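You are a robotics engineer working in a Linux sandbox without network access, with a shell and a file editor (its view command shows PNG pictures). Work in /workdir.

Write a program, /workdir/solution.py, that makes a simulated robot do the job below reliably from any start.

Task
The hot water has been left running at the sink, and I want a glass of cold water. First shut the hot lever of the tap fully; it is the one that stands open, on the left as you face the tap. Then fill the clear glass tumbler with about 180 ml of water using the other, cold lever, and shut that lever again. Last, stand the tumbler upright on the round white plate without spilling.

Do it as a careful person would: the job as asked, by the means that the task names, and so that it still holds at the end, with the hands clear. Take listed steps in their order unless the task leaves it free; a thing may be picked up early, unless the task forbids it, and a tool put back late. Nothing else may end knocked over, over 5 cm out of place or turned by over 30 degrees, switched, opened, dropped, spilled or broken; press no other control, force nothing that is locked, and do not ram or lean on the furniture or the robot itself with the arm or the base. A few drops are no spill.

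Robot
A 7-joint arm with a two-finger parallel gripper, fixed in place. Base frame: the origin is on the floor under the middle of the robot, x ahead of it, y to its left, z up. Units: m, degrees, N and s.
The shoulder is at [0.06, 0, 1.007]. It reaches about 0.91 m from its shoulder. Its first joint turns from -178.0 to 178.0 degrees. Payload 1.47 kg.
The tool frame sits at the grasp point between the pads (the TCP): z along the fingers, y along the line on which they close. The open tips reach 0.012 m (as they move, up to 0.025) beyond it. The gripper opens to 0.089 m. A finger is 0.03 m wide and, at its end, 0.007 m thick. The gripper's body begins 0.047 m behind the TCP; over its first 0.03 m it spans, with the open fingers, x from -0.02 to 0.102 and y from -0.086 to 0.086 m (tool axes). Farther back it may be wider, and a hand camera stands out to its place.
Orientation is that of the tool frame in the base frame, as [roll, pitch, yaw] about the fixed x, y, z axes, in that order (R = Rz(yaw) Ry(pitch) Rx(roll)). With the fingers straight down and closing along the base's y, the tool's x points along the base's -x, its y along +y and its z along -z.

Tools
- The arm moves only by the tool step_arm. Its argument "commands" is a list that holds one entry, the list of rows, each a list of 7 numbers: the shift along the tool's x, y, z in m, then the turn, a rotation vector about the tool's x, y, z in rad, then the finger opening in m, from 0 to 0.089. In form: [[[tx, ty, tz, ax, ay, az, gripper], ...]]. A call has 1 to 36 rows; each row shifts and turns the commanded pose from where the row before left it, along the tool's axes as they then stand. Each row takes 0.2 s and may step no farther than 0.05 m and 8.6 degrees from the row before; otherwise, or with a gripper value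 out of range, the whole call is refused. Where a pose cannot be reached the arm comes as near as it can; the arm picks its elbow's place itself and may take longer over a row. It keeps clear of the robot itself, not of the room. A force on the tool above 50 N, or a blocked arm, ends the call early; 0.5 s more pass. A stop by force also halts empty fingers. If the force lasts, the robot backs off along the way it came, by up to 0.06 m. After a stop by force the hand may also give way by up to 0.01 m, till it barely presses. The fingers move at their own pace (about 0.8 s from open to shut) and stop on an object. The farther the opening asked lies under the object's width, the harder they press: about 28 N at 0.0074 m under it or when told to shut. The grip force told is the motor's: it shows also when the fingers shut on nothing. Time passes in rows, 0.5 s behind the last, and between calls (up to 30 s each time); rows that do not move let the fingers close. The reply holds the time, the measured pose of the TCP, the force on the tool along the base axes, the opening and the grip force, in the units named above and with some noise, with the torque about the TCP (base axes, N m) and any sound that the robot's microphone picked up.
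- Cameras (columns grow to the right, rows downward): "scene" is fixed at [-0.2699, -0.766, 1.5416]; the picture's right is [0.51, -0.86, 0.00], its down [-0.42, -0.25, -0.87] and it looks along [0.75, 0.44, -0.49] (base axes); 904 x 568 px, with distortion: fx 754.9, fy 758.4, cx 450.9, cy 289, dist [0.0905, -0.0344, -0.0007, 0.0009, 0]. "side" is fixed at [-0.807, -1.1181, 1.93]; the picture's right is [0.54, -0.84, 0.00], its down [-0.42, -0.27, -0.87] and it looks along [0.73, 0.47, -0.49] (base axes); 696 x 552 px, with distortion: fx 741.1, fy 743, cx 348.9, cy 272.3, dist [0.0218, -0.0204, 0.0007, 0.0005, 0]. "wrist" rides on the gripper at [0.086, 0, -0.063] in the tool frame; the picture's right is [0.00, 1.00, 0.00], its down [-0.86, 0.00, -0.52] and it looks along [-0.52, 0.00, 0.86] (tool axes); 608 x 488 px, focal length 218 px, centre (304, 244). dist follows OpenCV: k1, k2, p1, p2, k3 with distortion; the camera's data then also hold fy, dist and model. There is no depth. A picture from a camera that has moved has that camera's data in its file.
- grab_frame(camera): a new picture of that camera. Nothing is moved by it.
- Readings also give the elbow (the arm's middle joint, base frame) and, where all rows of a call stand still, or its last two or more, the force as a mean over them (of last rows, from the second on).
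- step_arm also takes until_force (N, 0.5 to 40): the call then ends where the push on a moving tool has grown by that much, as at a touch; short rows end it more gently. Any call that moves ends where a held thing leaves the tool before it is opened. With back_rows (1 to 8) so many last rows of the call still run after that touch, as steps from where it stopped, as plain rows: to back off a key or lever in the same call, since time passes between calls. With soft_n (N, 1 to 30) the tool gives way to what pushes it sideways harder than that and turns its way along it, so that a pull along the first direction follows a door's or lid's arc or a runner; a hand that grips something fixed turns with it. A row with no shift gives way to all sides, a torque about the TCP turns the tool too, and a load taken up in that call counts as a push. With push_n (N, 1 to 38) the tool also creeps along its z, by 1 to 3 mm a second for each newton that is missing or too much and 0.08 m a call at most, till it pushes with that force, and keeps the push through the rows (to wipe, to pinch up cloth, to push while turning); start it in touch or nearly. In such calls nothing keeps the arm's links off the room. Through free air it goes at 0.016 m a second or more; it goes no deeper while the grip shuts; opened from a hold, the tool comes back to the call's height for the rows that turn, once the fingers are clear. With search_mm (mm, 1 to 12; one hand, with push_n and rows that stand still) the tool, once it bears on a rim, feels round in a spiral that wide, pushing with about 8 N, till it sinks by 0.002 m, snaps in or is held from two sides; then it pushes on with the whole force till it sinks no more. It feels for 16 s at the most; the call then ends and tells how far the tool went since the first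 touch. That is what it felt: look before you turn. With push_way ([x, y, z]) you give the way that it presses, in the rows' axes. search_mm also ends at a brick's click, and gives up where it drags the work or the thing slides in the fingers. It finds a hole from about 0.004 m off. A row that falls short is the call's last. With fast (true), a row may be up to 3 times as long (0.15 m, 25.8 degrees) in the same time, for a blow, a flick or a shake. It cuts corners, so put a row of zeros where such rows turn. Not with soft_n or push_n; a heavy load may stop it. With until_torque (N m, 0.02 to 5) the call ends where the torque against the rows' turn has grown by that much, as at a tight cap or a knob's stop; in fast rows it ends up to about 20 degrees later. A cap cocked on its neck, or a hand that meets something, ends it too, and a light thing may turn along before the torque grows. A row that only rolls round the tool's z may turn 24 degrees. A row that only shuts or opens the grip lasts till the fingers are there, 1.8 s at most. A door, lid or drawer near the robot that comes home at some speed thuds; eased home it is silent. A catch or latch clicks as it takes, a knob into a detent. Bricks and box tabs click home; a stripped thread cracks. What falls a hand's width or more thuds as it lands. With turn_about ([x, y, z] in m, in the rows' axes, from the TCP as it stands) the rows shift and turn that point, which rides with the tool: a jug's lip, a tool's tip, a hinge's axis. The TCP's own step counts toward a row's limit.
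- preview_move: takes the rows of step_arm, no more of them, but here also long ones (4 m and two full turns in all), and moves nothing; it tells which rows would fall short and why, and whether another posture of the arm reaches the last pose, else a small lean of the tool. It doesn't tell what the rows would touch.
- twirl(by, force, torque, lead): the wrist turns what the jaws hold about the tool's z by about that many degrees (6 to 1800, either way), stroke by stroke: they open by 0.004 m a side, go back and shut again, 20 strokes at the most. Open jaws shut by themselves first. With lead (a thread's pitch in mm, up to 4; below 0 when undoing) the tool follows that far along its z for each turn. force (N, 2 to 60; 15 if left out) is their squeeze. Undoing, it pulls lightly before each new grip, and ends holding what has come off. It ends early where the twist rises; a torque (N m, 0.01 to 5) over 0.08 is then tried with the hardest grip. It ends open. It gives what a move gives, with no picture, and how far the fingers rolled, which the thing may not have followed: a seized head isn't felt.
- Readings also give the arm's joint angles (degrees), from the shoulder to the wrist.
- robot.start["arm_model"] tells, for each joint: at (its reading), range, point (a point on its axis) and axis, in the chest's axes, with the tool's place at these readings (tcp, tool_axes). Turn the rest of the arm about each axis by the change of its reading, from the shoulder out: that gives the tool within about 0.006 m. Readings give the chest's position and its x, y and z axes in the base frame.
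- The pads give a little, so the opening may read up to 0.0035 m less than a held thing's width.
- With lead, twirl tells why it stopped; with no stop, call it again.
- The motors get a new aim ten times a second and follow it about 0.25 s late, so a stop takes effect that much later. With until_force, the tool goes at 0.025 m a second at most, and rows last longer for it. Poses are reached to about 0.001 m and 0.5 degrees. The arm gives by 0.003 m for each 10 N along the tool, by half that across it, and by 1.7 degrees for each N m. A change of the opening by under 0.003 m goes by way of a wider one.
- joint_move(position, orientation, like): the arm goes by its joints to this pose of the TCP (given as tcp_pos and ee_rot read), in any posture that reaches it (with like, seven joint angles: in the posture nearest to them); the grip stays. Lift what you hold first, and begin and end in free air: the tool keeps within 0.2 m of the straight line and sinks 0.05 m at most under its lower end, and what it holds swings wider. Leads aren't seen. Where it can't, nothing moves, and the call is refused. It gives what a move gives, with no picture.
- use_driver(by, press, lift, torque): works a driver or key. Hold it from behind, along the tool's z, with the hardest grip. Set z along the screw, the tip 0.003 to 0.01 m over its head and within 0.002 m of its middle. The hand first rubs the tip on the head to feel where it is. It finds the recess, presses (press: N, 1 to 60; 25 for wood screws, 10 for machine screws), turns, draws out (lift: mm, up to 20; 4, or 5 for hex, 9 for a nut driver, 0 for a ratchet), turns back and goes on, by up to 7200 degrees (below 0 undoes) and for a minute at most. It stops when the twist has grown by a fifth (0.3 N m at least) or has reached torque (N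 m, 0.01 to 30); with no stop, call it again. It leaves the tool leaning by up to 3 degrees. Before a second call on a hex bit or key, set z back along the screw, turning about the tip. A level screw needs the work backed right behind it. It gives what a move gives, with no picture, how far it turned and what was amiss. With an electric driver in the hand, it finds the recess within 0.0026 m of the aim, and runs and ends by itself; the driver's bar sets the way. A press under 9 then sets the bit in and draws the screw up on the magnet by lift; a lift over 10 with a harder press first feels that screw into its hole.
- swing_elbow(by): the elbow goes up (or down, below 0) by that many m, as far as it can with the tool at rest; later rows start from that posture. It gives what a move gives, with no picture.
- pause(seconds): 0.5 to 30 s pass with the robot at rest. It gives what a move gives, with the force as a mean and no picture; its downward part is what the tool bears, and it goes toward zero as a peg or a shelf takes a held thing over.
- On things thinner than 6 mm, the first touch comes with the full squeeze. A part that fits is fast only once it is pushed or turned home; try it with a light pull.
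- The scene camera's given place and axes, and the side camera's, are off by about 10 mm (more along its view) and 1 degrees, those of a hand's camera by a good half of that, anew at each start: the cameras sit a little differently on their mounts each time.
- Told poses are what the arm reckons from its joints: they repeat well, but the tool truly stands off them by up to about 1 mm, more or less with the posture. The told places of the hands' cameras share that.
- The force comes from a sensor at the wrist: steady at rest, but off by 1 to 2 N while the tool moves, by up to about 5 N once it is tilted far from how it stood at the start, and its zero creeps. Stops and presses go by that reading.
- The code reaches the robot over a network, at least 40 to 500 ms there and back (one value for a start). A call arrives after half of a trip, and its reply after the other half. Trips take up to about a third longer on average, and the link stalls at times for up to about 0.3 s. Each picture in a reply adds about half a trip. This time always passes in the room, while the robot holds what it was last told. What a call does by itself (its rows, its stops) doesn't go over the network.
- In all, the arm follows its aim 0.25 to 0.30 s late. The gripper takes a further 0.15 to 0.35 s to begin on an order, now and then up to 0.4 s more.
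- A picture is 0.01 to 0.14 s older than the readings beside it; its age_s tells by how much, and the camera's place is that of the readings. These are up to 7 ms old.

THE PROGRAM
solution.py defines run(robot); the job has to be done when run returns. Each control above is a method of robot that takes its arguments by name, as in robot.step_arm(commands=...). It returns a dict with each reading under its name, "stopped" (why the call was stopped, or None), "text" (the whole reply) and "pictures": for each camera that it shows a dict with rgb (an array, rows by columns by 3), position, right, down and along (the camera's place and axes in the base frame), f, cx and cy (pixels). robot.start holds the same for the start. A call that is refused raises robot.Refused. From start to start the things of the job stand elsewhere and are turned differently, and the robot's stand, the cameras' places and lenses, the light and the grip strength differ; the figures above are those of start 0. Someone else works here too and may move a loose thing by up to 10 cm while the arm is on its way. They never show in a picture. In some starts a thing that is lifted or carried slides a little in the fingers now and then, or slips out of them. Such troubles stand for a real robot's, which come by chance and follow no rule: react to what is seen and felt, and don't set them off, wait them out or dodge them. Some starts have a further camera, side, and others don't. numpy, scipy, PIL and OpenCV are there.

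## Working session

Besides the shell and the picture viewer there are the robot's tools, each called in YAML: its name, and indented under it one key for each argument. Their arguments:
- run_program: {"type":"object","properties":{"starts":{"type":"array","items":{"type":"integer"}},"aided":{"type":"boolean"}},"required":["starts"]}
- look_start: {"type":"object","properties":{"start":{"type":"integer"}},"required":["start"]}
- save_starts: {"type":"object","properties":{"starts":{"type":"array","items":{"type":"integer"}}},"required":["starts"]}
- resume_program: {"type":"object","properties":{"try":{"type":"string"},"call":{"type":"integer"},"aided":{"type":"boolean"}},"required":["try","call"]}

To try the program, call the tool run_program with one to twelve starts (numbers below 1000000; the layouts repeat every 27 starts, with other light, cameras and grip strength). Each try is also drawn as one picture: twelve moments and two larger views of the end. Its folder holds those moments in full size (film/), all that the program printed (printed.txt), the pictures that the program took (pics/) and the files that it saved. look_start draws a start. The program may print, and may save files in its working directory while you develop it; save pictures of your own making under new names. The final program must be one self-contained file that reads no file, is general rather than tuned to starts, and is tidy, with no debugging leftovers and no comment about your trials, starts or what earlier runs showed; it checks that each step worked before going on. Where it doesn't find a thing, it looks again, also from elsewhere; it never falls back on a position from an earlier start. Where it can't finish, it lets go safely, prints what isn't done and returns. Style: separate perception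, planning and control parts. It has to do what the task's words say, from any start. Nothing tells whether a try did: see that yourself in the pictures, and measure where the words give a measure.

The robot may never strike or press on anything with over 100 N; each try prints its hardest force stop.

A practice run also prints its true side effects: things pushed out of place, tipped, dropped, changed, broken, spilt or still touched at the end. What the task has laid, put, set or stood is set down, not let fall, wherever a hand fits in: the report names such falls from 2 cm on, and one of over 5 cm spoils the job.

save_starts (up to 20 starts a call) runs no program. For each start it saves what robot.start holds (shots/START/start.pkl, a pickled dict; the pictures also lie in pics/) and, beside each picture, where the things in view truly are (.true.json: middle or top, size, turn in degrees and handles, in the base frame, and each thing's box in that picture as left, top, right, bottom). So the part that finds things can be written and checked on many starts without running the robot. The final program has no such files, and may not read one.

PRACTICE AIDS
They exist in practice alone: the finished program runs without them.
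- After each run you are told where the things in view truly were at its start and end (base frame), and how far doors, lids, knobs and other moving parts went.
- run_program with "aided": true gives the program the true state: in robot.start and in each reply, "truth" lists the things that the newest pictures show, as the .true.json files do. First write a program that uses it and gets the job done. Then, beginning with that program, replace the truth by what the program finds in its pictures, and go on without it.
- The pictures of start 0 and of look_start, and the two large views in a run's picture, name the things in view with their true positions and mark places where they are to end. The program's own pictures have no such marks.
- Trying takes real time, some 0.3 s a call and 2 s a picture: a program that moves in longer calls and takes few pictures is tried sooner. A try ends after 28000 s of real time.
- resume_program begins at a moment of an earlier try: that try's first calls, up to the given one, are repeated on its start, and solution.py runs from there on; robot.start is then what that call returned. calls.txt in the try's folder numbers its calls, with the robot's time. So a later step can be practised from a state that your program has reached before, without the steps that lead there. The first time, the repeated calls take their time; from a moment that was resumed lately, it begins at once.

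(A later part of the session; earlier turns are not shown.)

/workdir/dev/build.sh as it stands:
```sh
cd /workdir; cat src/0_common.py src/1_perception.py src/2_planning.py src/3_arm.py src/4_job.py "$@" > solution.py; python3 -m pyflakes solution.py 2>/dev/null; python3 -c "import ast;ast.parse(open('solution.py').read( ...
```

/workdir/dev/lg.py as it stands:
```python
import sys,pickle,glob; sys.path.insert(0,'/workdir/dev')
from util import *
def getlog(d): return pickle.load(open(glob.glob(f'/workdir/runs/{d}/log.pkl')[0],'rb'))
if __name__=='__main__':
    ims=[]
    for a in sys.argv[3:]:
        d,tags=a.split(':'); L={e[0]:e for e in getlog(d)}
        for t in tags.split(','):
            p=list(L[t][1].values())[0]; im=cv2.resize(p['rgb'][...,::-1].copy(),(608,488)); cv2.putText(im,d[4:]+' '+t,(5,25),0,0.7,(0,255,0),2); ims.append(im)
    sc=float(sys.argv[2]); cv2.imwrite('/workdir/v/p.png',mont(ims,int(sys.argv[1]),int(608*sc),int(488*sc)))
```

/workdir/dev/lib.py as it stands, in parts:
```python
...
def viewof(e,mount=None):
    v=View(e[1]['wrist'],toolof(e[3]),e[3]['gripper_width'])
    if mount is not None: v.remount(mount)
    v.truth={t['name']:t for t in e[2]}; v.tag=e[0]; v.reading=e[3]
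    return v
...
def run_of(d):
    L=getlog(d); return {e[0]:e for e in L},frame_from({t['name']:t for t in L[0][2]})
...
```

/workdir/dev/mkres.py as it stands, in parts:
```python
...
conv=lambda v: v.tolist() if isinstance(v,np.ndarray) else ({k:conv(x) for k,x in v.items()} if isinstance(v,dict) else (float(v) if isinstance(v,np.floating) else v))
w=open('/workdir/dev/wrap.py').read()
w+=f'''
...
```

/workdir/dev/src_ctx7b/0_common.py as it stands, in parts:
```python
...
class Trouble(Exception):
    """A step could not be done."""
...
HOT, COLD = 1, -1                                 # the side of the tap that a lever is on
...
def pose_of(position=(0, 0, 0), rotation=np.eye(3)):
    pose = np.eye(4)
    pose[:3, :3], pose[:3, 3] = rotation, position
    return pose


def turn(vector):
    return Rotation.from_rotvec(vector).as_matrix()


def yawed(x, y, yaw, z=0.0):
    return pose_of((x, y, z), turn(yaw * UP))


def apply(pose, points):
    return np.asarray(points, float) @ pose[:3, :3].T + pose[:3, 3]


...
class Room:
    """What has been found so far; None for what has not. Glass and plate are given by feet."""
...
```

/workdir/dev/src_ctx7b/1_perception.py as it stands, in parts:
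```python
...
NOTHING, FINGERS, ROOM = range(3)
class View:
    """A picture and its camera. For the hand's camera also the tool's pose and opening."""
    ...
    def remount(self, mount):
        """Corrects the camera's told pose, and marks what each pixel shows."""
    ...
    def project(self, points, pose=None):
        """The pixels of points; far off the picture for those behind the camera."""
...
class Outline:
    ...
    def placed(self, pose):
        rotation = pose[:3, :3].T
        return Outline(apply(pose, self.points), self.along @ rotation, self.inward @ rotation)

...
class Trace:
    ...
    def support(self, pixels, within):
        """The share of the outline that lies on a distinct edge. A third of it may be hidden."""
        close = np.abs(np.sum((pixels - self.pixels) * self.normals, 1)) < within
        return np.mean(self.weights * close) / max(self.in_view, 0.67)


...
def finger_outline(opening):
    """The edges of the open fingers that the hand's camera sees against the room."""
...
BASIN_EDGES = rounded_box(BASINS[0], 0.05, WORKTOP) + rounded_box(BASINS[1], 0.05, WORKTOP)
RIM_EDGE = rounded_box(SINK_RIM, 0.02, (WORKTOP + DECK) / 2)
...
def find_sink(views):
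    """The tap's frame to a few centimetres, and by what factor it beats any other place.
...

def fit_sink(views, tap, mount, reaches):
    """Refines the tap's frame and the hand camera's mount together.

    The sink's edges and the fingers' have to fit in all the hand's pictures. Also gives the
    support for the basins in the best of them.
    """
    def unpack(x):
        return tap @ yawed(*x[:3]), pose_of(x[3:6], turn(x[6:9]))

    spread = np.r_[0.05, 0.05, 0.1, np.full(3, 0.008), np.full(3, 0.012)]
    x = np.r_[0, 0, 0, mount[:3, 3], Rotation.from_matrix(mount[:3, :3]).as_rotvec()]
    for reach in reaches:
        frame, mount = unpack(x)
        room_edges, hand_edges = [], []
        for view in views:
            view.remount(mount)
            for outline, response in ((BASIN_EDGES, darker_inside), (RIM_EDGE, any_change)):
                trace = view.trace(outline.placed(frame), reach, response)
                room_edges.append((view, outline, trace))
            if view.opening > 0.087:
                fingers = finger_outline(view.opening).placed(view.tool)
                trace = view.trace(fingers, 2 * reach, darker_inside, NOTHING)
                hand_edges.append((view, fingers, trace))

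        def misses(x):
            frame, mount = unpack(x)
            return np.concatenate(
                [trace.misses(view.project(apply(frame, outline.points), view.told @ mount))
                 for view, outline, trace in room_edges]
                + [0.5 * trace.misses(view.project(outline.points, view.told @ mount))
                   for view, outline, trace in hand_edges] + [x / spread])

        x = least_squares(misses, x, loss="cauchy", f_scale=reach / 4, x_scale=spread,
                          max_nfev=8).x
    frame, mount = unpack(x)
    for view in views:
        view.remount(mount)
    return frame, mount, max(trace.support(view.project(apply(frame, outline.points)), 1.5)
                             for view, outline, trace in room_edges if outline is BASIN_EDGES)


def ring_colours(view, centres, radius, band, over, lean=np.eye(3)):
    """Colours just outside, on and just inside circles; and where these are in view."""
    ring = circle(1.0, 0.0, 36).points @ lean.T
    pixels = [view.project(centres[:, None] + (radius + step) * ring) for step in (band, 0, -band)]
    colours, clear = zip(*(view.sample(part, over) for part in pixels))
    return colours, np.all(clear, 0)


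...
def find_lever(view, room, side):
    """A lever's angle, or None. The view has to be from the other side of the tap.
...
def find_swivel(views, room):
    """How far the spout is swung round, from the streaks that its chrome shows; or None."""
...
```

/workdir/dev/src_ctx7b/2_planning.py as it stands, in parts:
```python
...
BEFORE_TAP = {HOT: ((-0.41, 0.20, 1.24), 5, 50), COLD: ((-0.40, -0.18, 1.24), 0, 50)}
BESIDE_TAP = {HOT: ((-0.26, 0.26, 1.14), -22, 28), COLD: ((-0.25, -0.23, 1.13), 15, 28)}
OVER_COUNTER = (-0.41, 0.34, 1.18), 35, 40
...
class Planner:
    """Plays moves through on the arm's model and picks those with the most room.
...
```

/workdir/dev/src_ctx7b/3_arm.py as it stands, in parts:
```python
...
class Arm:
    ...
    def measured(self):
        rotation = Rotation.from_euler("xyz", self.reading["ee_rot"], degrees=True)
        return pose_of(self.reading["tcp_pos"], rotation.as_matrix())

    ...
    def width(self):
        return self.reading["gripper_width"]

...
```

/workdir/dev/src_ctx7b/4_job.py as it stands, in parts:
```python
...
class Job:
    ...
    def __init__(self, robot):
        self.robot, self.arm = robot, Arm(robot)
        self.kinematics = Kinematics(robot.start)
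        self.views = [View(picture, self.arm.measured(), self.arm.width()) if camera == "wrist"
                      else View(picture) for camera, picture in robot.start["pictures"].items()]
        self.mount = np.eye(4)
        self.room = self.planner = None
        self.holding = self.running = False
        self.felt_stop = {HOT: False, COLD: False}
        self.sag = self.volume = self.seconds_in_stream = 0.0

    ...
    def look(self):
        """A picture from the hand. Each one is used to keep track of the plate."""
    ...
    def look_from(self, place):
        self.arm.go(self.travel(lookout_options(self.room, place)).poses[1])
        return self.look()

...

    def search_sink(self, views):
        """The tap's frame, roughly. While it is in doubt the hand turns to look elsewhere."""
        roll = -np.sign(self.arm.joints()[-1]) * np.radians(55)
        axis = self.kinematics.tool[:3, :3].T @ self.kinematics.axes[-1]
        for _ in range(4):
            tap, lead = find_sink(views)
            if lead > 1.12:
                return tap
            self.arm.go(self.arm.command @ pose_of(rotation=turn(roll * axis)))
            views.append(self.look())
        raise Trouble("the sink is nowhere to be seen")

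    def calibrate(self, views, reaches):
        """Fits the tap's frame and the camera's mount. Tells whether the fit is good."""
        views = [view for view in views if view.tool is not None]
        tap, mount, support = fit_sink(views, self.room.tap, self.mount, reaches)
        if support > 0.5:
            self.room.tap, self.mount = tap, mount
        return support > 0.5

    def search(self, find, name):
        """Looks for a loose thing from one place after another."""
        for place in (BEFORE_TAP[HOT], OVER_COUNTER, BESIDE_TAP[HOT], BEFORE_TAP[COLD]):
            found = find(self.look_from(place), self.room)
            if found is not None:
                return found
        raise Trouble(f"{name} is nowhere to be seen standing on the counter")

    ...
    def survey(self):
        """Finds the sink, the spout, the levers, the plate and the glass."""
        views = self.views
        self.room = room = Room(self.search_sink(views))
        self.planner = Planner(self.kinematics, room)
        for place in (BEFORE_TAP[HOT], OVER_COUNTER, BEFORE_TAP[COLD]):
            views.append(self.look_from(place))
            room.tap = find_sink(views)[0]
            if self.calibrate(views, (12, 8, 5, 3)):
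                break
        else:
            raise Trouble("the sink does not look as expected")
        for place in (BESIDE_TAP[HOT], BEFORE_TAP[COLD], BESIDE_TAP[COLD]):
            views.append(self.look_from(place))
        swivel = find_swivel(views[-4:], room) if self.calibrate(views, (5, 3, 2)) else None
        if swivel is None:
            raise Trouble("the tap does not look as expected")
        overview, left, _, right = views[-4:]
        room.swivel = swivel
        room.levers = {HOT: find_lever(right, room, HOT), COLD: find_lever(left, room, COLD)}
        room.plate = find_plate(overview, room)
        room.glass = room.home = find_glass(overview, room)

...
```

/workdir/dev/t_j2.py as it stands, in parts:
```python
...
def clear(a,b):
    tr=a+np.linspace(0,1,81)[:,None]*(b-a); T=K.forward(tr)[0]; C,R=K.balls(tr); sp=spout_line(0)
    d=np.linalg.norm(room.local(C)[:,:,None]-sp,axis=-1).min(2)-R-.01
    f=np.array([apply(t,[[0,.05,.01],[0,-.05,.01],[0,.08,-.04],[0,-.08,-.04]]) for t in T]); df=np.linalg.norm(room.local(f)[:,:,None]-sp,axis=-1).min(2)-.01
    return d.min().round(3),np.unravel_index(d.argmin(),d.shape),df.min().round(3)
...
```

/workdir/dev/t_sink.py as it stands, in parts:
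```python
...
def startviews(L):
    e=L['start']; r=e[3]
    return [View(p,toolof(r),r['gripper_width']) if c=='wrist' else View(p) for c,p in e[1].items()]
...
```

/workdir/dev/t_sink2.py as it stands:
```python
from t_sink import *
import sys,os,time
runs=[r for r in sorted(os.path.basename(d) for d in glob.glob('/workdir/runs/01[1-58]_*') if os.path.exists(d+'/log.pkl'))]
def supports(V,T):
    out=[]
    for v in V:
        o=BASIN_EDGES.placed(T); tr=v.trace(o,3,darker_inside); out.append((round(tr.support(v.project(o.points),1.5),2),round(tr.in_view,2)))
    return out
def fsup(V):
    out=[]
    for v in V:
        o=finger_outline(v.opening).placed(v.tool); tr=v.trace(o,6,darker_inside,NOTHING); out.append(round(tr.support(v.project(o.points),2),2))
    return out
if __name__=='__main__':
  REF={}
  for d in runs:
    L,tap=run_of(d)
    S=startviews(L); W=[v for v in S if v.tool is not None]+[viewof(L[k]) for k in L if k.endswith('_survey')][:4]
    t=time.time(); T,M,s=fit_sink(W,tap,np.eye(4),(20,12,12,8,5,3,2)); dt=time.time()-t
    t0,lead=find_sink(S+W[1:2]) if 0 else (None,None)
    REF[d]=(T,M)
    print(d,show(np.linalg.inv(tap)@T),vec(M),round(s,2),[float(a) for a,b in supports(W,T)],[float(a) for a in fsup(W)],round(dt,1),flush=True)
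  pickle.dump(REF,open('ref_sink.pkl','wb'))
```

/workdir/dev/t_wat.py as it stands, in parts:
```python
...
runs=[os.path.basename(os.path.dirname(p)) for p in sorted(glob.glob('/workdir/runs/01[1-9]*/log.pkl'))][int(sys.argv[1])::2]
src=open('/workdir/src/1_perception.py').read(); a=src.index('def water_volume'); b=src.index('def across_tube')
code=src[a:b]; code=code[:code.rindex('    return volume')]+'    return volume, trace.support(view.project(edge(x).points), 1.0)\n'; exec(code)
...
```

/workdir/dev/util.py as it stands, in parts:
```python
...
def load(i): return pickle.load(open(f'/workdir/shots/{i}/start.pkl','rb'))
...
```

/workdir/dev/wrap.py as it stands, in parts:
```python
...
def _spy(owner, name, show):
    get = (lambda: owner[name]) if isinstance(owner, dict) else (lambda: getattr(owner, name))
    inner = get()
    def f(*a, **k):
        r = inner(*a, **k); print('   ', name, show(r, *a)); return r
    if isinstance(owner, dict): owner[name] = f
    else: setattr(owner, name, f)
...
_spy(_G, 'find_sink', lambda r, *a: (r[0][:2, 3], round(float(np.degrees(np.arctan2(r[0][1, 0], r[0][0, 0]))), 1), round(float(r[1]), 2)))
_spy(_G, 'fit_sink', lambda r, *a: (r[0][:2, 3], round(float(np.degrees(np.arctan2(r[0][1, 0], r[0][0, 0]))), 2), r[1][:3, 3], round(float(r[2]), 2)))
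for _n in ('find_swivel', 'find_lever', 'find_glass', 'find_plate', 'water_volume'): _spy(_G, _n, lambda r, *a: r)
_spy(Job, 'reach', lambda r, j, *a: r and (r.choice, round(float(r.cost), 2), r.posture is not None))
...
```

```bash
cd /workdir && python3 - <<'E'
p='src/1_perception.py'; s=open(p).read()
old=s[s.index("def fit_sink(views"):s.index("def ring_colours")]
new='''def fit_sink(views, tap, mount, reaches):
    """Refines the tap's frame and the hand camera's mount together.

    The sink's edges and the fingers' have to fit in all the hand's pictures. Gives the support
    for the basins and the fingers in the best of them, the frame and the mount.
    """
    def unpack(x):
        return tap @ yawed(*x[:3]), pose_of(x[3:6], turn(x[6:9]))

    spread = np.r_[0.05, 0.05, 0.1, np.full(3, 0.008), np.full(3, 0.012)]
    x = np.r_[0, 0, 0, mount[:3, 3], Rotation.from_matrix(mount[:3, :3]).as_rotvec()]
    for reach in reaches:
        frame, mount = unpack(x)
        room_edges, hand_edges = [], []
        for view in views:
            view.remount(mount)
            for outline, response in ((BASIN_EDGES, darker_inside), (RIM_EDGE, any_change)):
                trace = view.trace(outline.placed(frame), reach, response)
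                room_edges.append((view, outline, trace))
            fingers = finger_outline(view.opening).placed(view.tool)
            trace = view.trace(fingers, 2 * reach, darker_inside, NOTHING)
            hand_edges.append((view, fingers, trace))

        def misses(x):
            frame, mount = unpack(x)
            return np.concatenate(
                [trace.misses(view.project(apply(frame, outline.points), view.told @ mount))
                 for view, outline, trace in room_edges]
                + [0.5 * trace.misses(view.project(outline.points, view.told @ mount))
                   for view, outline, trace in hand_edges] + [x / spread])

        x = least_squares(misses, x, loss="cauchy", f_scale=reach / 4, x_scale=spread,
                          max_nfev=8).x
    frame, mount = unpack(x)
    basins = max(trace.support(view.project(apply(frame, outline.points), view.told @ mount), 1.5)
                 for view, outline, trace in room_edges if outline is BASIN_EDGES)
    fingers = max(trace.support(view.project(outline.points, view.told @ mount), 2.0)
                  for view, outline, trace in hand_edges)
    return basins * fingers, frame, mount


'''
open('/workdir/dev/new_fit.py','w').write(new)
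E
cd dev; cat > t_sink4.py <<'E'
from t_sink2 import *
exec(open('new_fit.py').read())
REF=pickle.load(open('ref_sink.pkl','rb'))
rng=np.random.default_rng(int(sys.argv[1]))
def err(T,R): 
    D=np.linalg.inv(R)@T; p=apply(D,(-.25,0,0))-(-.25,0,0); return np.linalg.norm(p)*1000
R=(20,12,8,5,3)
def multi(W,t,R=R): return max((fit_sink(W,t@yawed(x,y,0),np.eye(4),R) for x,y in ((0,0),(.02,0),(-.02,0),(0,.02),(0,-.02))),key=lambda f:f[0])
methods={
 'both20':lambda W,t:fit_sink(W,t,np.eye(4),R),
 'last20':lambda W,t:fit_sink(W[1:2],t,np.eye(4),R),
 'multi':lambda W,t:multi(W[1:2],t),
}
res={k:[] for k in methods}
for d in runs:
    L,tap=run_of(d); RT,RM=REF[d]
    W=[v for v in startviews(L) if v.tool is not None]+[viewof(L[k]) for k in L if k.endswith('_survey')][:1]
    true=[v.told@RM for v in W]
    for k in range(4):
        M=pose_of(rng.normal(size=3)*[.005,.005,.009],turn(rng.normal(size=3)*.008))
        for v,t in zip(W,true): v.told=t@np.linalg.inv(M)
        t0=RT@yawed(*(rng.normal(size=3)*[.012,.012,.015]))
        for n,f in methods.items():
            s,T,MM=f(W,t0); res[n].append((err(T,RT),s,np.linalg.norm((MM-M)[:3,3])*1000))
for n,r in res.items():
    r=np.array(r); bad=(r[:,0]>8)|(r[:,2]>6)
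    print(n,len(r),'bad',bad.sum(),'good supp',np.percentile(r[~bad,1],[0,5,50]).round(2),'err',np.percentile(r[~bad,0],[50,90,100]).round(1),np.percentile(r[~bad,2],[50,90,100]).round(1)); print(r[bad].round(2).tolist())
E
time (python3 t_sink4.py 1 & python3 t_sink4.py 2 > o2.txt; wait); cat o2.txt
```

```text
both20 112 bad 8 good supp [0.62 0.66 0.89] err [0.9 1.5 5.7] [1.  1.6 3.3]
[[9.18, 0.41, 4.11], [25.51, 0.42, 7.33], [19.04, 0.19, 15.93], [30.15, 0.42, 2.73], [29.07, 0.3, 24.71], [13.06, 0.66, 4.74], [13.3, 0.51, 2.73], [13.34, 0.52, 2.71]]
last20 112 bad 1 good supp [0.64 0.7  0.85] err [1.2 3.3 6.6] [0.6 1.  1.4]
[[30.06, 0.24, 17.57]]
multi 112 bad 0 good supp [0.66 0.72 0.85] err [1.1 3.1 4.8] [0.5 1.  1.2]
[]
both20 112 bad 12 good supp [0.62 0.66 0.9 ] err [0.9 1.4 3.2] [1.  1.6 2.2]
[[8.55, 0.61, 4.09], [26.12, 0.19, 7.21], [25.51, 0.42, 7.36], [25.5, 0.42, 7.45], [13.97, 0.52, 4.11], [30.14, 0.41, 2.75], [30.1, 0.42, 2.75], [30.13, 0.42, 2.75], [28.4, 0.4, 2.34], [12.99, 0.66, 4.84], [32.57, 0.35, 4.32], [15.14, 0.73, 5.16]]
last20 112 bad 3 good supp [0.65 0.72 0.85] err [1.2 3.  6.4] [0.6 0.9 1.4]
[[16.6, 0.23, 7.56], [25.79, 0.5, 5.41], [60.46, 0.36, 12.32]]
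multi 112 bad 1 good supp [0.66 0.72 0.85] err [1.2 3.2 6.3] [0.6 0.9 1.3]
[[60.1, 0.36, 12.25]]
real	1m14.527s
user	2m26.604s
sys	0m0.535s
```

```bash
cd /workdir/dev; cat > t_sink5.py <<'E'
from t_sink2 import *
exec(open('new_fit.py').read())
def err(T,R): 
    D=np.linalg.inv(R)@T; return ((apply(D,(0,0,0)))[:2]*1000).round(1),((apply(D,(-.3,.4,0))-(-.3,.4,0))[:2]*1000).round(1)
R=(20,12,8,5,3)
def multi(W,t,M,R): return max((fit_sink(W,t@yawed(x,y,0),M,R) for x,y in ((0,0),(.02,0),(-.02,0),(0,.02),(0,-.02))),key=lambda f:f[0])
for d in runs[int(sys.argv[1])::2]:
    L,tap=run_of(d)
    S=startviews(L); W=[viewof(L[k]) for k in L if k.endswith('_survey')][:4]
    t0,lead=find_sink(S+W[:1])
    s1,T1,M1=multi(W[:1],t0,np.eye(4),R)
    s2,T2,M2=fit_sink(W,T1,M1,(8,5,3,2))
    s3,T3,M3=fit_sink([v for v in S if v.tool is not None]+W,T1,M1,(8,5,3,2))
    print(d,err(t0,tap)[0],round(s1,2),*err(T1,tap),'|',round(s2,2),*err(T2,tap),vec(M2)[:3],'| with start',*err(T3,tap),vec(M3)[:3],flush=True)
E
(python3 t_sink5.py 0 & python3 t_sink5.py 1 > o2.txt; wait); cat o2.txt
```

```text
011_start43 [0.  1.4] 0.92 [1.3 0.8] [-0.1 -0.2] | 0.97 [0.8 1. ] [-0.3  0.2] [-4.12  3.25 -5.75] | with start [ 1.1 -0.1] [ 0.2 -0.8] [-4.02  3.27 -5.62]
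013_start107 [-2.8 -0. ] 0.81 [ 0.2 -0. ] [-1. -1.] | 0.94 [ 0.2 -0.2] [ 0.1 -0.2] [ 0.88  2.6  -0.69] | with start [ 0.3 -0.4] [ 0.1 -0.5] [ 0.82  2.48 -0.65]
014_start108 [ 0.7 10.6] 0.92 [ 0.8 -1.2] [ 0.8 -1.2] | 0.95 [ 1.1 -0.1] [ 0.6 -0.5] [2.03 5.43 4.2 ] | with start [1.2 0.2] [ 0.7 -0.2] [2.02 5.36 4.2 ]
014_start116 [0.7 3.5] 0.82 [-0.2 -0.8] [ 0.6 -0.1] | 0.95 [0.5 0. ] [1.6 0.8] [-1.77  0.95 -4.72] | with start [ 0.1 -0.1] [1.  0.6] [-1.92  0.94 -4.77]
015_start217 [ 1. -1.] 0.89 [0.7 1.7] [-1.6 -0. ] | 0.97 [1.3 0.5] [0.8 0.1] [-0.62  1.43 -6.63] | with start [ 2.1 -0.4] [ 2.1 -0.5] [-0.54  1.43 -6.49]
015_start221 [-3.5 -5. ] 0.8 [0.2 1.9] [-1.7  0.5] | 0.95 [0.5 1.2] [-0.   0.8] [-1.33  4.07 11.12] | with start [0.4 1.8] [-0.   1.5] [-1.39  4.1  11.25]
015_start223 [3.5 7.8] 0.85 [0.4 0.1] [-0.3 -0.4] | 0.95 [0.3 0.4] [-0.1  0.2] [ 0.33  2.37 -0.78] | with start [-0.   0.3] [-0.4  0. ] [ 0.37  2.33 -0.88]
015_start227 [  5.7 -14.2] 0.86 [1.6 3.5] [-1.   1.6] | 0.97 [-0.1  1.4] [-0.7  0.9] [-1.31 -5.85  2.04] | with start [0.  1.5] [-0.6  1. ] [-1.4  -5.53  2.06]
018_start228 [ 1. -7.] 0.89 [2.6 2.6] [-1.4 -0.4] | 0.94 [0.2 2.4] [-1.8  0.9] [-4.5  -0.99 18.27] | with start [-0.1  5.1] [-2.4  3.3] [-4.36 -0.99 18.08]
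018_start230 [-2.8 -0. ] 0.91 [ 0.6 -1.7] [ 1.4 -1.2] | 0.95 [-0.7 -1.6] [-0.  -1.2] [ -0.9   -3.62 -19.12] | with start [-1.5 -2.1] [-0.8 -1.6] [ -0.81  -3.55 -19.36]
018_start233 [ 1.4 -1.4] 0.82 [0.3 1.3] [-0.6  0.6] | 0.97 [-0.   1.7] [-1.1  0.9] [-0.83  1.82 -0.87] | with start [-0.3  0.5] [-1.5 -0.4] [-0.79  1.84 -1.05]
018_start237 [ 6.4 -3.5] 0.9 [1.2 0.1] [ 0.6 -0.3] | 0.96 [ 0.7 -0.6] [ 1.2 -0.2] [ 0.06 -1.35  2.56] | with start [ 0.1 -0.3] [0.7 0.2] [ 0.11 -1.25  2.63]
018_start239 [-11.   7.] 0.9 [1.  2.8] [-1.   1.3] | 0.96 [-0.7  1.2] [-1.4  0.7] [-0.45 -6.35 -3.66] | with start [-1.4  0.5] [-2.  0.] [-0.34 -6.09 -3.77]
018_start241 [ 1. 17.] 0.77 [-0.  -0.6] [ 0.1 -0.5] | 0.97 [ 0.4 -0.4] [1.3 0.3] [  8.16 -11.74   3.26] | with start [-0.6  1. ] [0.  1.4] [  8.09 -11.74   3.14]
011_start45 [4.9 0.7] 0.74 [1.2 0.8] [0.4 0.3] | 0.98 [1.  1.2] [-0.1  0.4] [-4.28 -5.18  5.73] | with start [0.2 0.9] [-1.  0.] [-4.2  -5.28  5.64]
013_start2 [-17.   9.] 0.8 [-0.8 -0.1] [-0.2  0.3] | 0.98 [1.6 1. ] [0.9 0.5] [ 1.44 -5.37 -2.54] | with start [2.2 0.9] [1.6 0.5] [ 1.49 -5.44 -2.41]
014_start112 [-3. -1.] 0.88 [1.6 1. ] [0.5 0.2] | 0.97 [1.  0.4] [0.6 0.2] [ 1.13 -6.16  4.1 ] | with start [0.5 0.6] [0.1 0.3] [ 1.24 -6.09  4.15]
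014_start118 [-5. -7.] 0.72 [ 0.1 -2.4] [ 0.7 -1.9] | 0.97 [ 0.2 -1. ] [ 0.8 -0.5] [0.88 2.63 6.54] | with start [-0.   0.3] [0.5 0.8] [0.91 2.66 6.53]
015_start219 [-2.8 -5.7] 0.8 [-0.8 -0.4] [-1.4 -0.9] | 0.97 [-1.  -0.9] [-0.1 -0.2] [-1.07  9.19  3.27] | with start [-0.8 -1. ] [ 0.  -0.3] [-1.18  9.24  3.4 ]
015_start222 [7.8 3.5] 0.86 [-1.7  0.4] [-2.5 -0.2] | 0.91 [-0.1  0.2] [0.9 0.9] [-2.11  0.87 -5.89] | with start [2.4 0.1] [3.8 1.2] [-2.08  0.79 -5.59]
015_start225 [ -7.8 -14.9] 0.8 [ 1.1 -1.1] [2.6 0. ] | 0.97 [ 2.5 -0.3] [ 1.6 -0.9] [ 2.17  1.22 -5.66] | with start [1.6 0.3] [ 0.6 -0.5] [ 2.25  1.14 -5.98]
015_start235 [-3.5  6.4] 0.81 [-0.5 -3.1] [ 0.7 -2.2] | 0.94 [ 0.2 -0.6] [-0.4 -1. ] [ 8.42  0.41 -0.43] | with start [-0.5 -0.2] [-1.2 -0.7] [ 8.28  0.47 -0.66]
018_start229 [-5.  5.] 0.73 [1.2 4.2] [-3.1  1. ] | 0.95 [0.4 1.1] [-0.3  0.5] [ 1.22  1.03 -1.34] | with start [0.3 0.4] [-0.4 -0.1] [ 1.14  1.2  -1.28]
018_start231 [-11.   3.] 0.78 [0.9 1.9] [-0.9  0.5] | 0.97 [-0.2  0.2] [-0.3  0.2] [-2.42  0.17 -6.41] | with start [-0.2  0.1] [-0.3  0. ] [-2.54  0.13 -6.46]
018_start236 [1. 3.] 0.84 [0.5 1.6] [-0.7  0.8] | 0.97 [0.4 0.5] [0.3 0.4] [-3.79  3.12 -4.37] | with start [-0.2  0.5] [-0.3  0.4] [-3.9   3.13 -4.39]
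018_start238 [-3.5 -2.1] 0.93 [-0.  -0.2] [ 0.  -0.2] | 0.98 [0.1 1. ] [-1.   0.1] [ 6.13 -7.77 -0.64] | with start [-0.8  1.2] [-2.1  0.3] [ 5.94 -7.6  -1.1 ]
018_start240 [4.9 2.1] 0.9 [1.1 0.2] [ 0.8 -0. ] | 0.96 [0.9 0.5] [0.4 0.1] [ 0.4  -2.81 -1.  ] | with start [0.5 0.3] [ 0.1 -0. ] [ 0.44 -2.9  -1.11]
018_start250 [-0.7 -5. ] 0.89 [-0.2  0.9] [-0.4  0.7] | 0.98 [0.7 1.2] [-0.7  0.2] [1.31 8.94 3.42] | with start [-0.1  1.8] [-1.6  0.6] [1.19 8.98 3.19]
```

```bash
cd /workdir && python3 - <<'E'
p='src/1_perception.py'; s=open(p).read()
old=s[s.index("def fit_sink(views"):s.index("def ring_colours")]
new=open('dev/new_fit.py').read()
new=new.replace("def fit_sink(views, tap, mount, reaches):","def fit_sink(views, tap, mount):").replace("for reach in reaches:","for reach in (20, 12, 8, 5, 3, 2):")
new+='''def measure_sink(views, tap, mount):
    """The tap's frame and the camera's mount, from the best of several fits; None if it is poor."""
    nudges = ((0, 0), (0.02, 0), (-0.02, 0), (0, 0.02), (0, -0.02))
    support, *found = max((fit_sink(views, tap @ yawed(x, y, 0), mount) for x, y in nudges),
                          key=lambda fit: fit[0])
    return found if support > 0.6 else None


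'''
s=s.replace(old,new); open(p,'w').write(s)

p='src/4_job.py'; s=open(p).read()
old=s[s.index("    def calibrate("):s.index("    def search(self")]
new='''    def calibrate(self, views):
        """Fits the tap's frame and the camera's mount. Tells whether the fit is good."""
        found = measure_sink(views, self.room.tap, self.mount)
        if found:
            self.room.tap, self.mount = found
        for view in views:
            view.remount(self.mount)
        return found is not None

'''
s=s.replace(old,new)
old=s[s.index("        views = self.views\n"):s.index("        if swivel is None:")]
new='''        self.room = room = Room(self.search_sink())
        self.planner = Planner(self.kinematics, room)
        views = []
        for place in (BEFORE_TAP[HOT], OVER_COUNTER, BEFORE_TAP[COLD]):
            views.append(self.look_from(place))
            room.tap = find_sink(self.first_views + views)[0]
            if self.calibrate(views):
                break
        else:
            raise Trouble("the sink does not look as expected")
        for place in (BESIDE_TAP[HOT], BEFORE_TAP[COLD], BESIDE_TAP[COLD]):
            views.append(self.look_from(place))
        swivel = find_swivel(views[-4:], room) if self.calibrate(views) else None
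'''
s=s.replace(old,new)
s=s.replace('''        self.views = [View(picture, self.arm.measured(), self.arm.width()) if camera == "wrist"
                      else View(picture) for camera, picture in robot.start["pictures"].items()]
''','''        self.first_views = [
            View(picture, self.arm.measured(), self.arm.width()) if camera == "wrist"
            else View(picture) for camera, picture in robot.start["pictures"].items()]
''')
s=s.replace("def search_sink(self, views):","def search_sink(self):").replace("tap, lead = find_sink(views)","tap, lead = find_sink(self.first_views)").replace("            views.append(self.look())\n        raise Trouble(\"the sink is nowhere","            self.first_views.append(self.look())\n        raise Trouble(\"the sink is nowhere")
open(p,'w').write(s)
p='dev/wrap.py'; s=open(p).read()
old=s[s.index("_spy(_G, 'fit_sink'"):s.index("for _n in")]
s=s.replace(old,"_spy(_G, 'fit_sink', lambda r, *a: (r[1][:2, 3], round(float(np.degrees(np.arctan2(r[1][1, 0], r[1][0, 0]))), 2), r[2][:3, 3], round(float(r[0]), 2)))\n")
open(p,'w').write(s)
E
cd dev; cat > t_sink5.py <<'E'
from t_sink2 import *
def err(T,R): 
    D=np.linalg.inv(R)@T; return ((apply(D,(0,0,0)))[:2]*1000).round(1),((apply(D,(-.3,.4,0))-(-.3,.4,0))[:2]*1000).round(1)
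_f=fit_sink; SS=[]
def fit_sink(*a):
    r=_f(*a); SS.append(round(float(r[0]),2)); return r
import lib; lib.fit_sink=fit_sink
for d in runs[int(sys.argv[1])::2]:
    L,tap=run_of(d); SS.clear(); t=time.process_time()
    S=startviews(L); W=[viewof(L[k]) for k in L if k.endswith('_survey')][:4]
    t0,lead=find_sink(S+W[:1])
    T1,M1=measure_sink(W[:1],t0,np.eye(4))
    T2,M2=measure_sink(W,T1,M1)
    for v in W: v.remount(M2)
    room=Room(T2)
    print(d,*err(T1,tap),'|',*err(T2,tap),SS,find_swivel(W,room),find_lever(W[3],room,HOT),find_lever(W[1],room,COLD),round(time.process_time()-t,1),flush=True)
E
(python3 t_sink5.py 0 & python3 t_sink5.py 1 > o2.txt; wait); cat o2.txt; grep -n "fit_sink\|find_sink\|calibrate\|\.views" fake.py
```

```text
011_start43 [1.4 0.8] [-0.  -0.2] | [0.8 1. ] [-0.3  0.2] [0.93, 0.93, 0.93, 0.93, 0.93, 0.97, 0.96, 0.97, 0.97, 0.97] 0.0 59.5 -1.5 6.3
013_start107 [0.4 0.2] [-1.1 -0.9] | [ 0.2 -0.2] [ 0.1 -0.2] [0.84, 0.84, 0.84, 0.84, 0.84, 0.94, 0.94, 0.94, 0.94, 0.94] 0.0 60.0 0.0 6.5
014_start108 [ 0.8 -1.1] [ 0.6 -1.3] | [ 1.1 -0.1] [ 0.6 -0.5] [0.91, 0.91, 0.91, 0.91, 0.91, 0.95, 0.95, 0.95, 0.95, 0.95] 0.0 60.0 0.5 5.5
014_start116 [ 0.1 -0.5] [ 0.6 -0.1] | [0.5 0. ] [1.6 0.8] [0.84, 0.84, 0.84, 0.84, 0.84, 0.94, 0.95, 0.95, 0.95, 0.95] 1.0 60.5 1.0 5.6
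015_start217 [0.6 1.8] [-1.7  0.1] | [1.3 0.5] [0.8 0.1] [0.9, 0.9, 0.9, 0.9, 0.9, 0.97, 0.97, 0.97, 0.97, 0.97] 0.0 59.5 -1.0 10.0
015_start221 [0.4 2.3] [-1.6  0.8] | [0.5 1.2] [-0.   0.8] [0.84, 0.84, 0.84, 0.84, 0.85, 0.95, 0.95, 0.95, 0.95, 0.95] 0.0 60.5 1.0 7.0
015_start223 [0.5 0.2] [-0.4 -0.4] | [0.3 0.4] [-0.1  0.2] [0.88, 0.88, 0.88, 0.88, 0.88, 0.95, 0.95, 0.95, 0.95, 0.95] 0.0 60.0 0.5 5.8
015_start227 [1.5 2.9] [-0.5  1.5] | [-0.1  1.4] [-0.7  0.9] [0.92, 0.92, 0.92, 0.92, 0.92, 0.97, 0.97, 0.97, 0.97, 0.97] 0.0 59.5 1.0 6.7
018_start228 [2.5 2.4] [-1.3 -0.5] | [0.2 2.4] [-1.8  0.9] [0.88, 0.88, 0.88, 0.88, 0.88, 0.94, 0.94, 0.94, 0.94, 0.94] 0.0 60.0 0.5 6.5
018_start230 [ 0.8 -1.8] [ 1.6 -1.2] | [-0.7 -1.6] [-0.  -1.2] [0.93, 0.93, 0.93, 0.93, 0.93, 0.95, 0.95, 0.95, 0.95, 0.95] 0.0 60.5 1.0 5.8
018_start233 [0.7 1.7] [-0.6  0.7] | [-0.   1.7] [-1.1  0.9] [0.84, 0.84, 0.84, 0.84, 0.84, 0.97, 0.97, 0.97, 0.97, 0.97] 0.0 60.0 -0.5 7.3
018_start237 [1.3 0.2] [ 0.8 -0.2] | [ 0.7 -0.6] [ 1.2 -0.2] [0.9, 0.9, 0.9, 0.9, 0.9, 0.96, 0.96, 0.96, 0.96, 0.96] 0.0 60.0 0.0 8.9
018_start239 [1.2 2.8] [-0.7  1.4] | [-0.7  1.2] [-1.4  0.7] [0.93, 0.93, 0.93, 0.93, 0.93, 0.96, 0.96, 0.96, 0.96, 0.96] 0.0 59.5 -0.5 5.6
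018_start241 [ 0.2 -0.4] [ 0.1 -0.5] | [ 0.4 -0.4] [1.3 0.2] [0.48, 0.48, 0.48, 0.87, 0.73, 0.97, 0.97, 0.97, 0.97, 0.97] 0.0 60.0 1.5 5.4
011_start45 [1.4 1.1] [0.5 0.4] | [1.  1.2] [-0.1  0.4] [0.68, 0.6, 0.69, 0.77, 0.63, 0.98, 0.98, 0.98, 0.98, 0.98] 0.0 60.0 1.0 6.4
013_start2 [-0.4  0.3] [-0.3  0.4] | [1.6 1. ] [0.9 0.5] [0.87, 0.87, 0.87, 0.87, 0.87, 0.98, 0.98, 0.98, 0.98, 0.98] 0.0 60.5 0.0 4.7
014_start112 [1.6 0.9] [0.5 0.1] | [0.9 0.4] [0.6 0.2] [0.92, 0.92, 0.92, 0.92, 0.92, 0.97, 0.97, 0.97, 0.97, 0.97] 0.0 60.0 1.0 6.3
014_start118 [ 0.2 -2. ] [ 0.9 -1.6] | [ 0.2 -1. ] [ 0.8 -0.5] [0.78, 0.78, 0.78, 0.78, 0.78, 0.97, 0.97, 0.97, 0.97, 0.97] 0.0 60.0 2.0 6.1
015_start219 [-0.8 -0.4] [-1.2 -0.6] | [-1.  -0.9] [-0.1 -0.2] [0.85, 0.85, 0.85, 0.85, 0.85, 0.97, 0.97, 0.97, 0.97, 0.97] 0.0 60.0 0.5 8.7
015_start222 [-1.8  0.4] [-2.4 -0.1] | [-0.1  0.2] [0.9 0.9] [0.89, 0.89, 0.89, 0.89, 0.89, 0.91, 0.91, 0.91, 0.91, 0.91] 0.0 61.0 -0.5 7.3
015_start225 [ 1.7 -0.4] [2.5 0.1] | [ 2.5 -0.3] [ 1.6 -0.9] [0.84, 0.84, 0.84, 0.84, 0.84, 0.97, 0.97, 0.97, 0.97, 0.97] 0.0 59.5 3.0 6.7
015_start235 [ 0.  -2.5] [ 0.6 -2.1] | [ 0.2 -0.6] [-0.4 -1. ] [0.82, 0.82, 0.82, 0.82, 0.82, 0.94, 0.94, 0.94, 0.94, 0.94] -1.0 59.5 -0.5 8.3
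018_start229 [0.5 0.8] [-0.8 -0.1] | [0.4 1.1] [-0.3  0.5] [0.81, 0.81, 0.81, 0.81, 0.81, 0.94, 0.95, 0.95, 0.94, 0.95] 0.0 59.5 0.0 6.0
018_start231 [0.9 1.5] [-0.6  0.4] | [-0.2  0.2] [-0.3  0.2] [0.8, 0.8, 0.8, 0.8, 0.8, 0.97, 0.97, 0.97, 0.97, 0.97] -1.0 60.0 0.0 7.7
018_start236 [0.6 1.8] [-0.5  1. ] | [0.4 0.5] [0.3 0.4] [0.86, 0.86, 0.86, 0.86, 0.86, 0.97, 0.97, 0.97, 0.97, 0.97] 0.0 61.0 1.5 4.5
018_start238 [ 0.4 -0.1] [0.5 0. ] | [0.1 1. ] [-1.   0.1] [0.95, 0.95, 0.95, 0.95, 0.95, 0.98, 0.98, 0.98, 0.98, 0.98] 0.0 60.0 1.5 8.6
018_start240 [1.2 0.3] [ 0.6 -0.1] | [0.9 0.5] [0.4 0.1] [0.92, 0.92, 0.92, 0.92, 0.92, 0.96, 0.96, 0.96, 0.96, 0.96] 0.0 59.5 0.0 5.6
018_start250 [0. 1.] [-0.3  0.7] | [0.7 1.2] [-0.7  0.2] [0.9, 0.9, 0.9, 0.9, 0.9, 0.98, 0.98, 0.98, 0.98, 0.98] 0.0 60.0 2.0 5.9
60:find_sink=lambda v:(R.room.tap,2); fit_sink=lambda v,t,m,r:(R.room.tap,m,1); find_swivel=lambda v,r:0.; find_lever=lambda v,r,side:R.lev[side]
```

```bash
cd /workdir; for r in 228 230 239 229; do echo == $r; grep -n -A7 "stopped" runs/018_start$r/printed.txt | head -14; done; grep -n "step_arm\|pause" runs/018_start228/calls.txt | sed -n 14,40p
```

```text
== 228
22:    stopped 50.9 stopped in row 27: the force on the tool changed by as much as was asked; the commanded pose now lies on the row's line, as far along as the tool got [-1.1, 0.4, 0.3] [-134  -45  126   87    9   17   27]
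23:    stopped 52.7 stopped in row 5: the force on the tool changed by as much as was asked; the commanded pose now lies on the row's line, as far along as the tool got [-2.2, 0.7, 0.5] [-134  -45  126   87    9   17   27]
24-    press_home (array([-0.0131,  0.0711,  1.0207]), 0.0132)
25-    jump (True, array([-73, -30,  19, 112,  43,  74, -57]), array([-75, -31,  21, 112,  44,  75, -58]))
26-    reach ((0.02, 0), 1.16, True)
27-5_read_lever 67.0 [-63   1  25 109  70  48 -94] [('hot ', 0.3, None), ('tumb', [0.49, 0.39, 0.96], 0), ('cold', 0.0, None)]
28-    find_plate None
29-    find_lever -0.5
30-    reach ((20, 34, 0), 0.56, False)
--
103:    stopped 237.3 stopped in row 11: the force on the tool changed by as much as was asked; the commanded pose now lies on the row's line, as far along as the tool got [-0.9, -0.4, -2.0] [  12    9   14  124   93   54 -129]
104-    lower -0.0017
105-27_see_it_stand 244.8 [   6   -4    9  128   83   66 -119] [('hot ', 0.3, None), ('tumb', [0.488, 0.391, 0.96], 0)]
106-    find_plate [0.7101 0.4287 0.914 ]
== 230
19:    stopped 60.8 stopped in row 25: the force on the tool changed by as much as was asked; the commanded pose now lies on the row's line, as far along as the tool got [0.3, 1.3, -0.4] [-22  40 -35  80  20  23  -3]
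20:    stopped 62.8 stopped in row 5: the force on the tool changed by as much as was asked; the commanded pose now lies on the row's line, as far along as the tool got [0.1, 0.8, 0.0] [-22  40 -36  79  20  24  -3]
21-    press_home (array([-0.017 ,  0.075 ,  1.0184]), 0.0132)
22-    reach ((0.02, -8), 0.6, False)
23-5_read_lever 79.3 [ 29 -66 -83  99 -46  33 -22] [('hot ', 0.1, None), ('tumb', [0.587, -0.106, 0.96], 0), ('cold', 0.0, None)]
24-    find_plate None
25-    find_lever 0.0
26-    reach ((10, 34, 0), 1.02, False)
27-    reach ((-0.02, 0), 0.67, False)
--
92:    stopped 253.9 stopped in row 8: the force on the tool changed by as much as was asked; the commanded pose now lies on the row's line, as far along as the tool got [-0.6, -1.4, -2.8] [  -6   -6    6  140 -112   42  135]
93-    lower -0.0009
94-25_see_it_stand 262.6 [  0 -26  10 148 -89  44 116] [('hot ', 0.1, None), ('tumb', [0.581, -0.1, 0.96], 0)]
95-    find_plate [ 0.7356 -0.231   0.914 ]
== 239
22:    stopped 59.6 stopped in row 24: the force on the tool changed by as much as was asked; the commanded pose now lies on the row's line, as far along as the tool got [3.5, -0.6, 0.1] [-135  -40  125   91  -10   17   49]
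23-    press_home (array([0.0245, 0.0828, 1.0501]), 0.0132)
24-    jump (True, array([-154,   48,  135,  111,  -22,   67,  -17]), array([-151,   50,  135,  111,  -24,   67,  -15]))
25-    reach ((-0.02, -8), 1.23, True)
26-5_read_lever 81.5 [-129   59  105  121  -32   26  -27] [('hot ', 0.1, None), ('tumb', [0.49, 0.34, 0.96], 0), ('cold', 0.0, None)]
27-    find_lever None
28-    reach ((0.0, 0), 0.0, False)
29-6_read_lever 85.3 [-151   50  135  111  -24   67  -15] [('hot ', 0.1, None), ('tumb', [0.49, 0.34, 0.96], 0)]
== 229
20:    stopped 53.0 stopped in row 30: the force on the tool changed by as much as was asked; the commanded pose now lies on the row's line, as far along as the tool got [-2.4, 1.1, -0.7] [-138  -47  129   78  -11   26   51]
21:    stopped 54.5 stopped in row 5: the force on the tool changed by as much as was asked; the commanded pose now lies on the row's line, as far along as the tool got [-2.9, 1.1, -0.9] [-138  -47  129   78  -11   26   51]
22-    press_home (array([-0.0035,  0.0741,  1.0311]), 0.0128)
23-    reach ((0.02, -8), 1.17, False)
24-5_read_lever 69.0 [-108   76  108  113  -72   39    2] [('hot ', 0.0, None), ('tumb', [0.49, 0.39, 0.96], 0), ('cold', 0.0, None)]
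25-    find_plate None
26-    find_lever 1.0
27-    reach ((10, 42, 0), 1.0, False)
28-    reach ((0.02, 8), 0.64, False)
--
44:    stopped 125.7 stopped in row 11: the force on the tool changed by as much as was asked; the commanded pose now lies on the row's line, as far along as the tool got [-1.5, -0.5, 2.5] [ -99    8  139  138 -134   31  140]
45-11_check_hold 126.8 [ -99    8  139  138 -133   31  140] [('hot ', 0.0, None), ('tumb', [0.507, 0.313, 0.962], 3)]
46-    find_plate [0.7807 0.4143 0.914 ]
47-    check_hold (0.0121, 0.0781, 3.0)
21:21 45.0 s step_arm
22:22 50.9 s step_arm
23:23 52.7 s step_arm
24:24 54.2 s step_arm
25:25 55.4 s pause
26:26 59.3 s step_arm
28:28 65.8 s step_arm
29:29 67.0 s pause
31:31 69.7 s step_arm
32:32 75.4 s step_arm
33:33 78.1 s step_arm
34:34 80.0 s step_arm
35:35 82.7 s step_arm
36:36 84.9 s step_arm
37:37 86.0 s pause
38:38 90.7 s step_arm
40:40 97.4 s step_arm
41:41 98.6 s pause
43:43 102.1 s step_arm
44:44 109.3 s step_arm
45:45 111.5 s step_arm
46:46 112.6 s pause
48:48 115.3 s step_arm
49:49 116.5 s pause
51:51 120.2 s step_arm
52:52 121.6 s step_arm
53:53 125.3 s step_arm
```

```bash
cd /workdir
sed -i 's/fit_sink=lambda v,t,m,r:(R.room.tap,m,1)/measure_sink=lambda v,t,m:(R.room.tap,m)/' dev/fake.py
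cat dev/mkres.py; sed -n 17,26p runs/018_start228/calls.txt; python3 dev/lg.py 2 1.4 018_start228:4_survey,5_read_lever; python3 - <<'E'
import pickle,sys
sys.path.insert(0,'dev')
from lib import *
L,tap=run_of('018_start228'); print(tap); print(L['5_read_lever'][4][1]['tap'])
E
```

```text
# python3 dev/mkres.py RUN TAG 'python lines to set up job'  -> /tmp/wrap_res.py
import sys,pickle,numpy as np,base64
L=pickle.load(open(f'/workdir/runs/{sys.argv[1]}/log.pkl','rb')); e={x[0]:x for x in L}[sys.argv[2]]; st=L[0][3]
conv=lambda v: v.tolist() if isinstance(v,np.ndarray) else ({k:conv(x) for k,x in v.items()} if isinstance(v,dict) else (float(v) if isinstance(v,np.floating) else v))
w=open('/workdir/dev/wrap.py').read()
w+=f'''
def _run(robot):
    robot.start = dict(robot.start, pictures={{}}); robot.start.update({dict(arm_model=conv(st['arm_model']),**{'chest position':list(st['chest position'])})!r})
    job = Job(robot); job.mount = np.array({conv(e[4][0])!r})
    job.room = room = Room(**{{k: np.array(v) if isinstance(v, list) else v for k, v in {conv(e[4][1])!r}.items()}})
    job.planner = Planner(job.kinematics, room); job.felt_stop[HOT] = True
    {sys.argv[3]}
'''
open('/tmp/wrap_res.py','w').write(w)
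17 32.5 s step_arm
18 37.4 s step_arm
19 40.5 s step_arm
20 43.3 s step_arm
21 45.0 s step_arm
22 50.9 s step_arm
23 52.7 s step_arm
24 54.2 s step_arm
25 55.4 s pause
26 59.3 s step_arm
[[ 1.    -0.     0.     0.837]
 [ 0.     1.     0.    -0.041]
 [-0.    -0.     1.     0.   ]
 [ 0.     0.     0.     1.   ]]
[[ 1.     -0.0057  0.      0.8369]
 [ 0.0057  1.      0.     -0.0359]
 [ 0.      0.      1.      0.    ]
 [ 0.      0.      0.      1.    ]]
```

View /workdir/v/p.png

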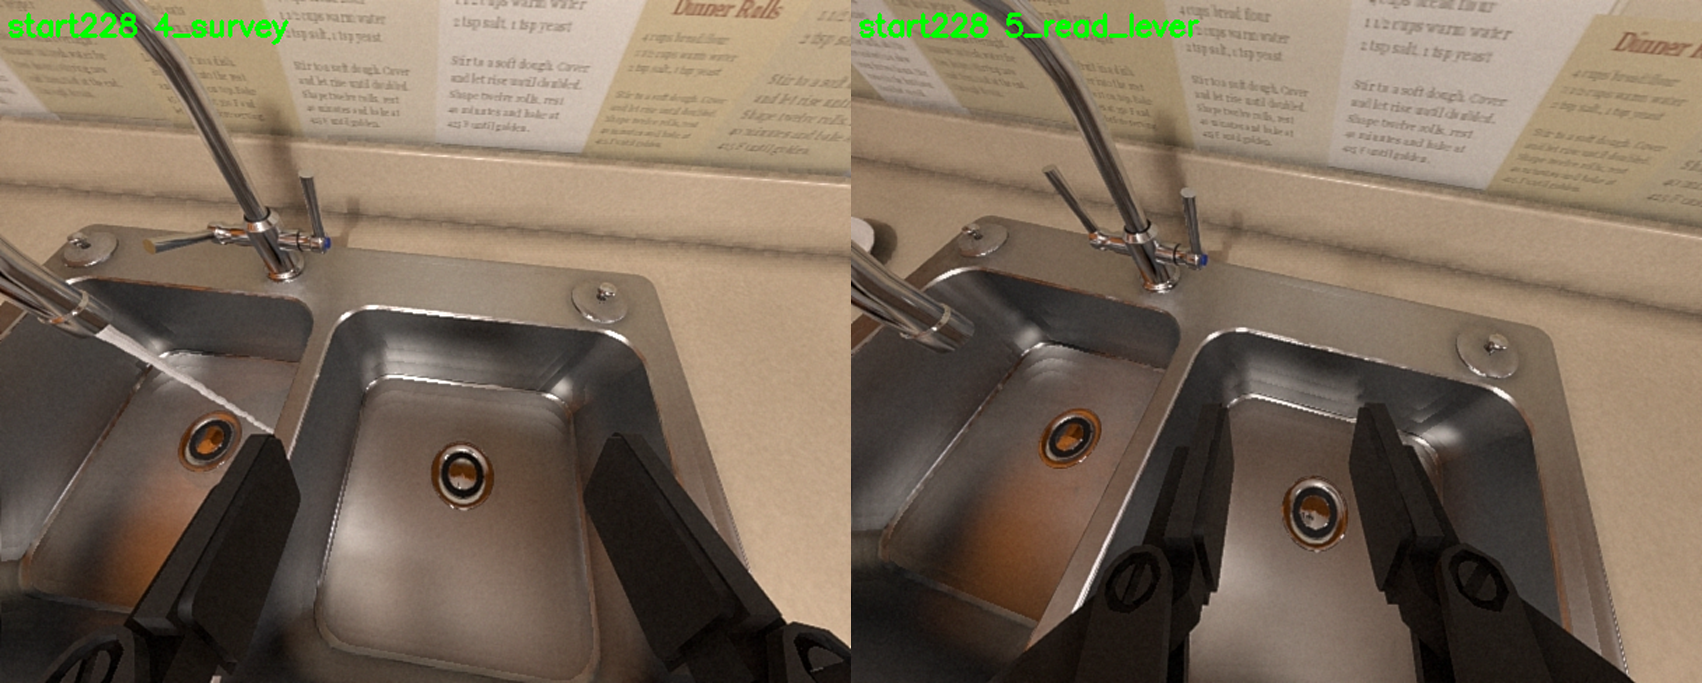

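```bash
cd /workdir; python3 dev/mkres.py 018_start228 5_read_lever '
    arm = job.arm; arm.opening = SHUT
    def say(w):
        r = robot.r.grab_frame(camera="wrist"); print(w, [(t["name"], t.get("now")) for t in r["truth"] if "hot" in t["name"]], room.local(arm.measured()[:3, 3]), room.local(arm.command[:3, 3]), arm.reading["ft_force"], arm.reading["ft_torque"], arm.width(), arm.reading["grip_force"])
    arm.rest(); say("after stroke")
    onward = room.tap[:3, 0]
    arm.move(shifted(arm.command, 0.008 * onward), speed=0.01, until_force=16); say("press")
    arm.move(shifted(arm.command, 0.002 * onward), speed=0.01); say("plain 2")
    arm.move(shifted(arm.command, 0.002 * onward), speed=0.01); say("plain 4")
    arm.grip(ROUND_LEVER); say("open")
    arm.rest(); arm.go(*lever_standoffs(room, HOT, arm.command)[::-1][:2]); say("away")
'; sh dev/build.sh /tmp/wrap_res.py; tail -18 solution.py | cut -c1-150
```

```text
def _run(robot):
    robot.start = dict(robot.start, pictures={}); robot.start.update({'arm_model': {'at': [-90.25, -39.03, 43.66, 88.39, 29.87, 118.67, 141.51], 'rang
    job = Job(robot); job.mount = np.array([[0.9999991055561187, -0.0007145402657341999, 0.0011306277775404072, -0.004362542752262255], [0.00071560246
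    job.room = room = Room(**{k: np.array(v) if isinstance(v, list) else v for k, v in {'tap': [[0.9999834919794144, -0.005745934967981715, 0.0, 0.836
    job.planner = Planner(job.kinematics, room); job.felt_stop[HOT] = True
    
    arm = job.arm; arm.opening = SHUT
    def say(w):
        r = robot.r.grab_frame(camera="wrist"); print(w, [(t["name"], t.get("now")) for t in r["truth"] if "hot" in t["name"]], room.local(arm.measure
    arm.rest(); say("after stroke")
    onward = room.tap[:3, 0]
    arm.move(shifted(arm.command, 0.008 * onward), speed=0.01, until_force=16); say("press")
    arm.move(shifted(arm.command, 0.002 * onward), speed=0.01); say("plain 2")
    arm.move(shifted(arm.command, 0.002 * onward), speed=0.01); say("plain 4")
    arm.grip(ROUND_LEVER); say("open")
    arm.rest(); arm.go(*lever_standoffs(room, HOT, arm.command)[::-1][:2]); say("away")
```

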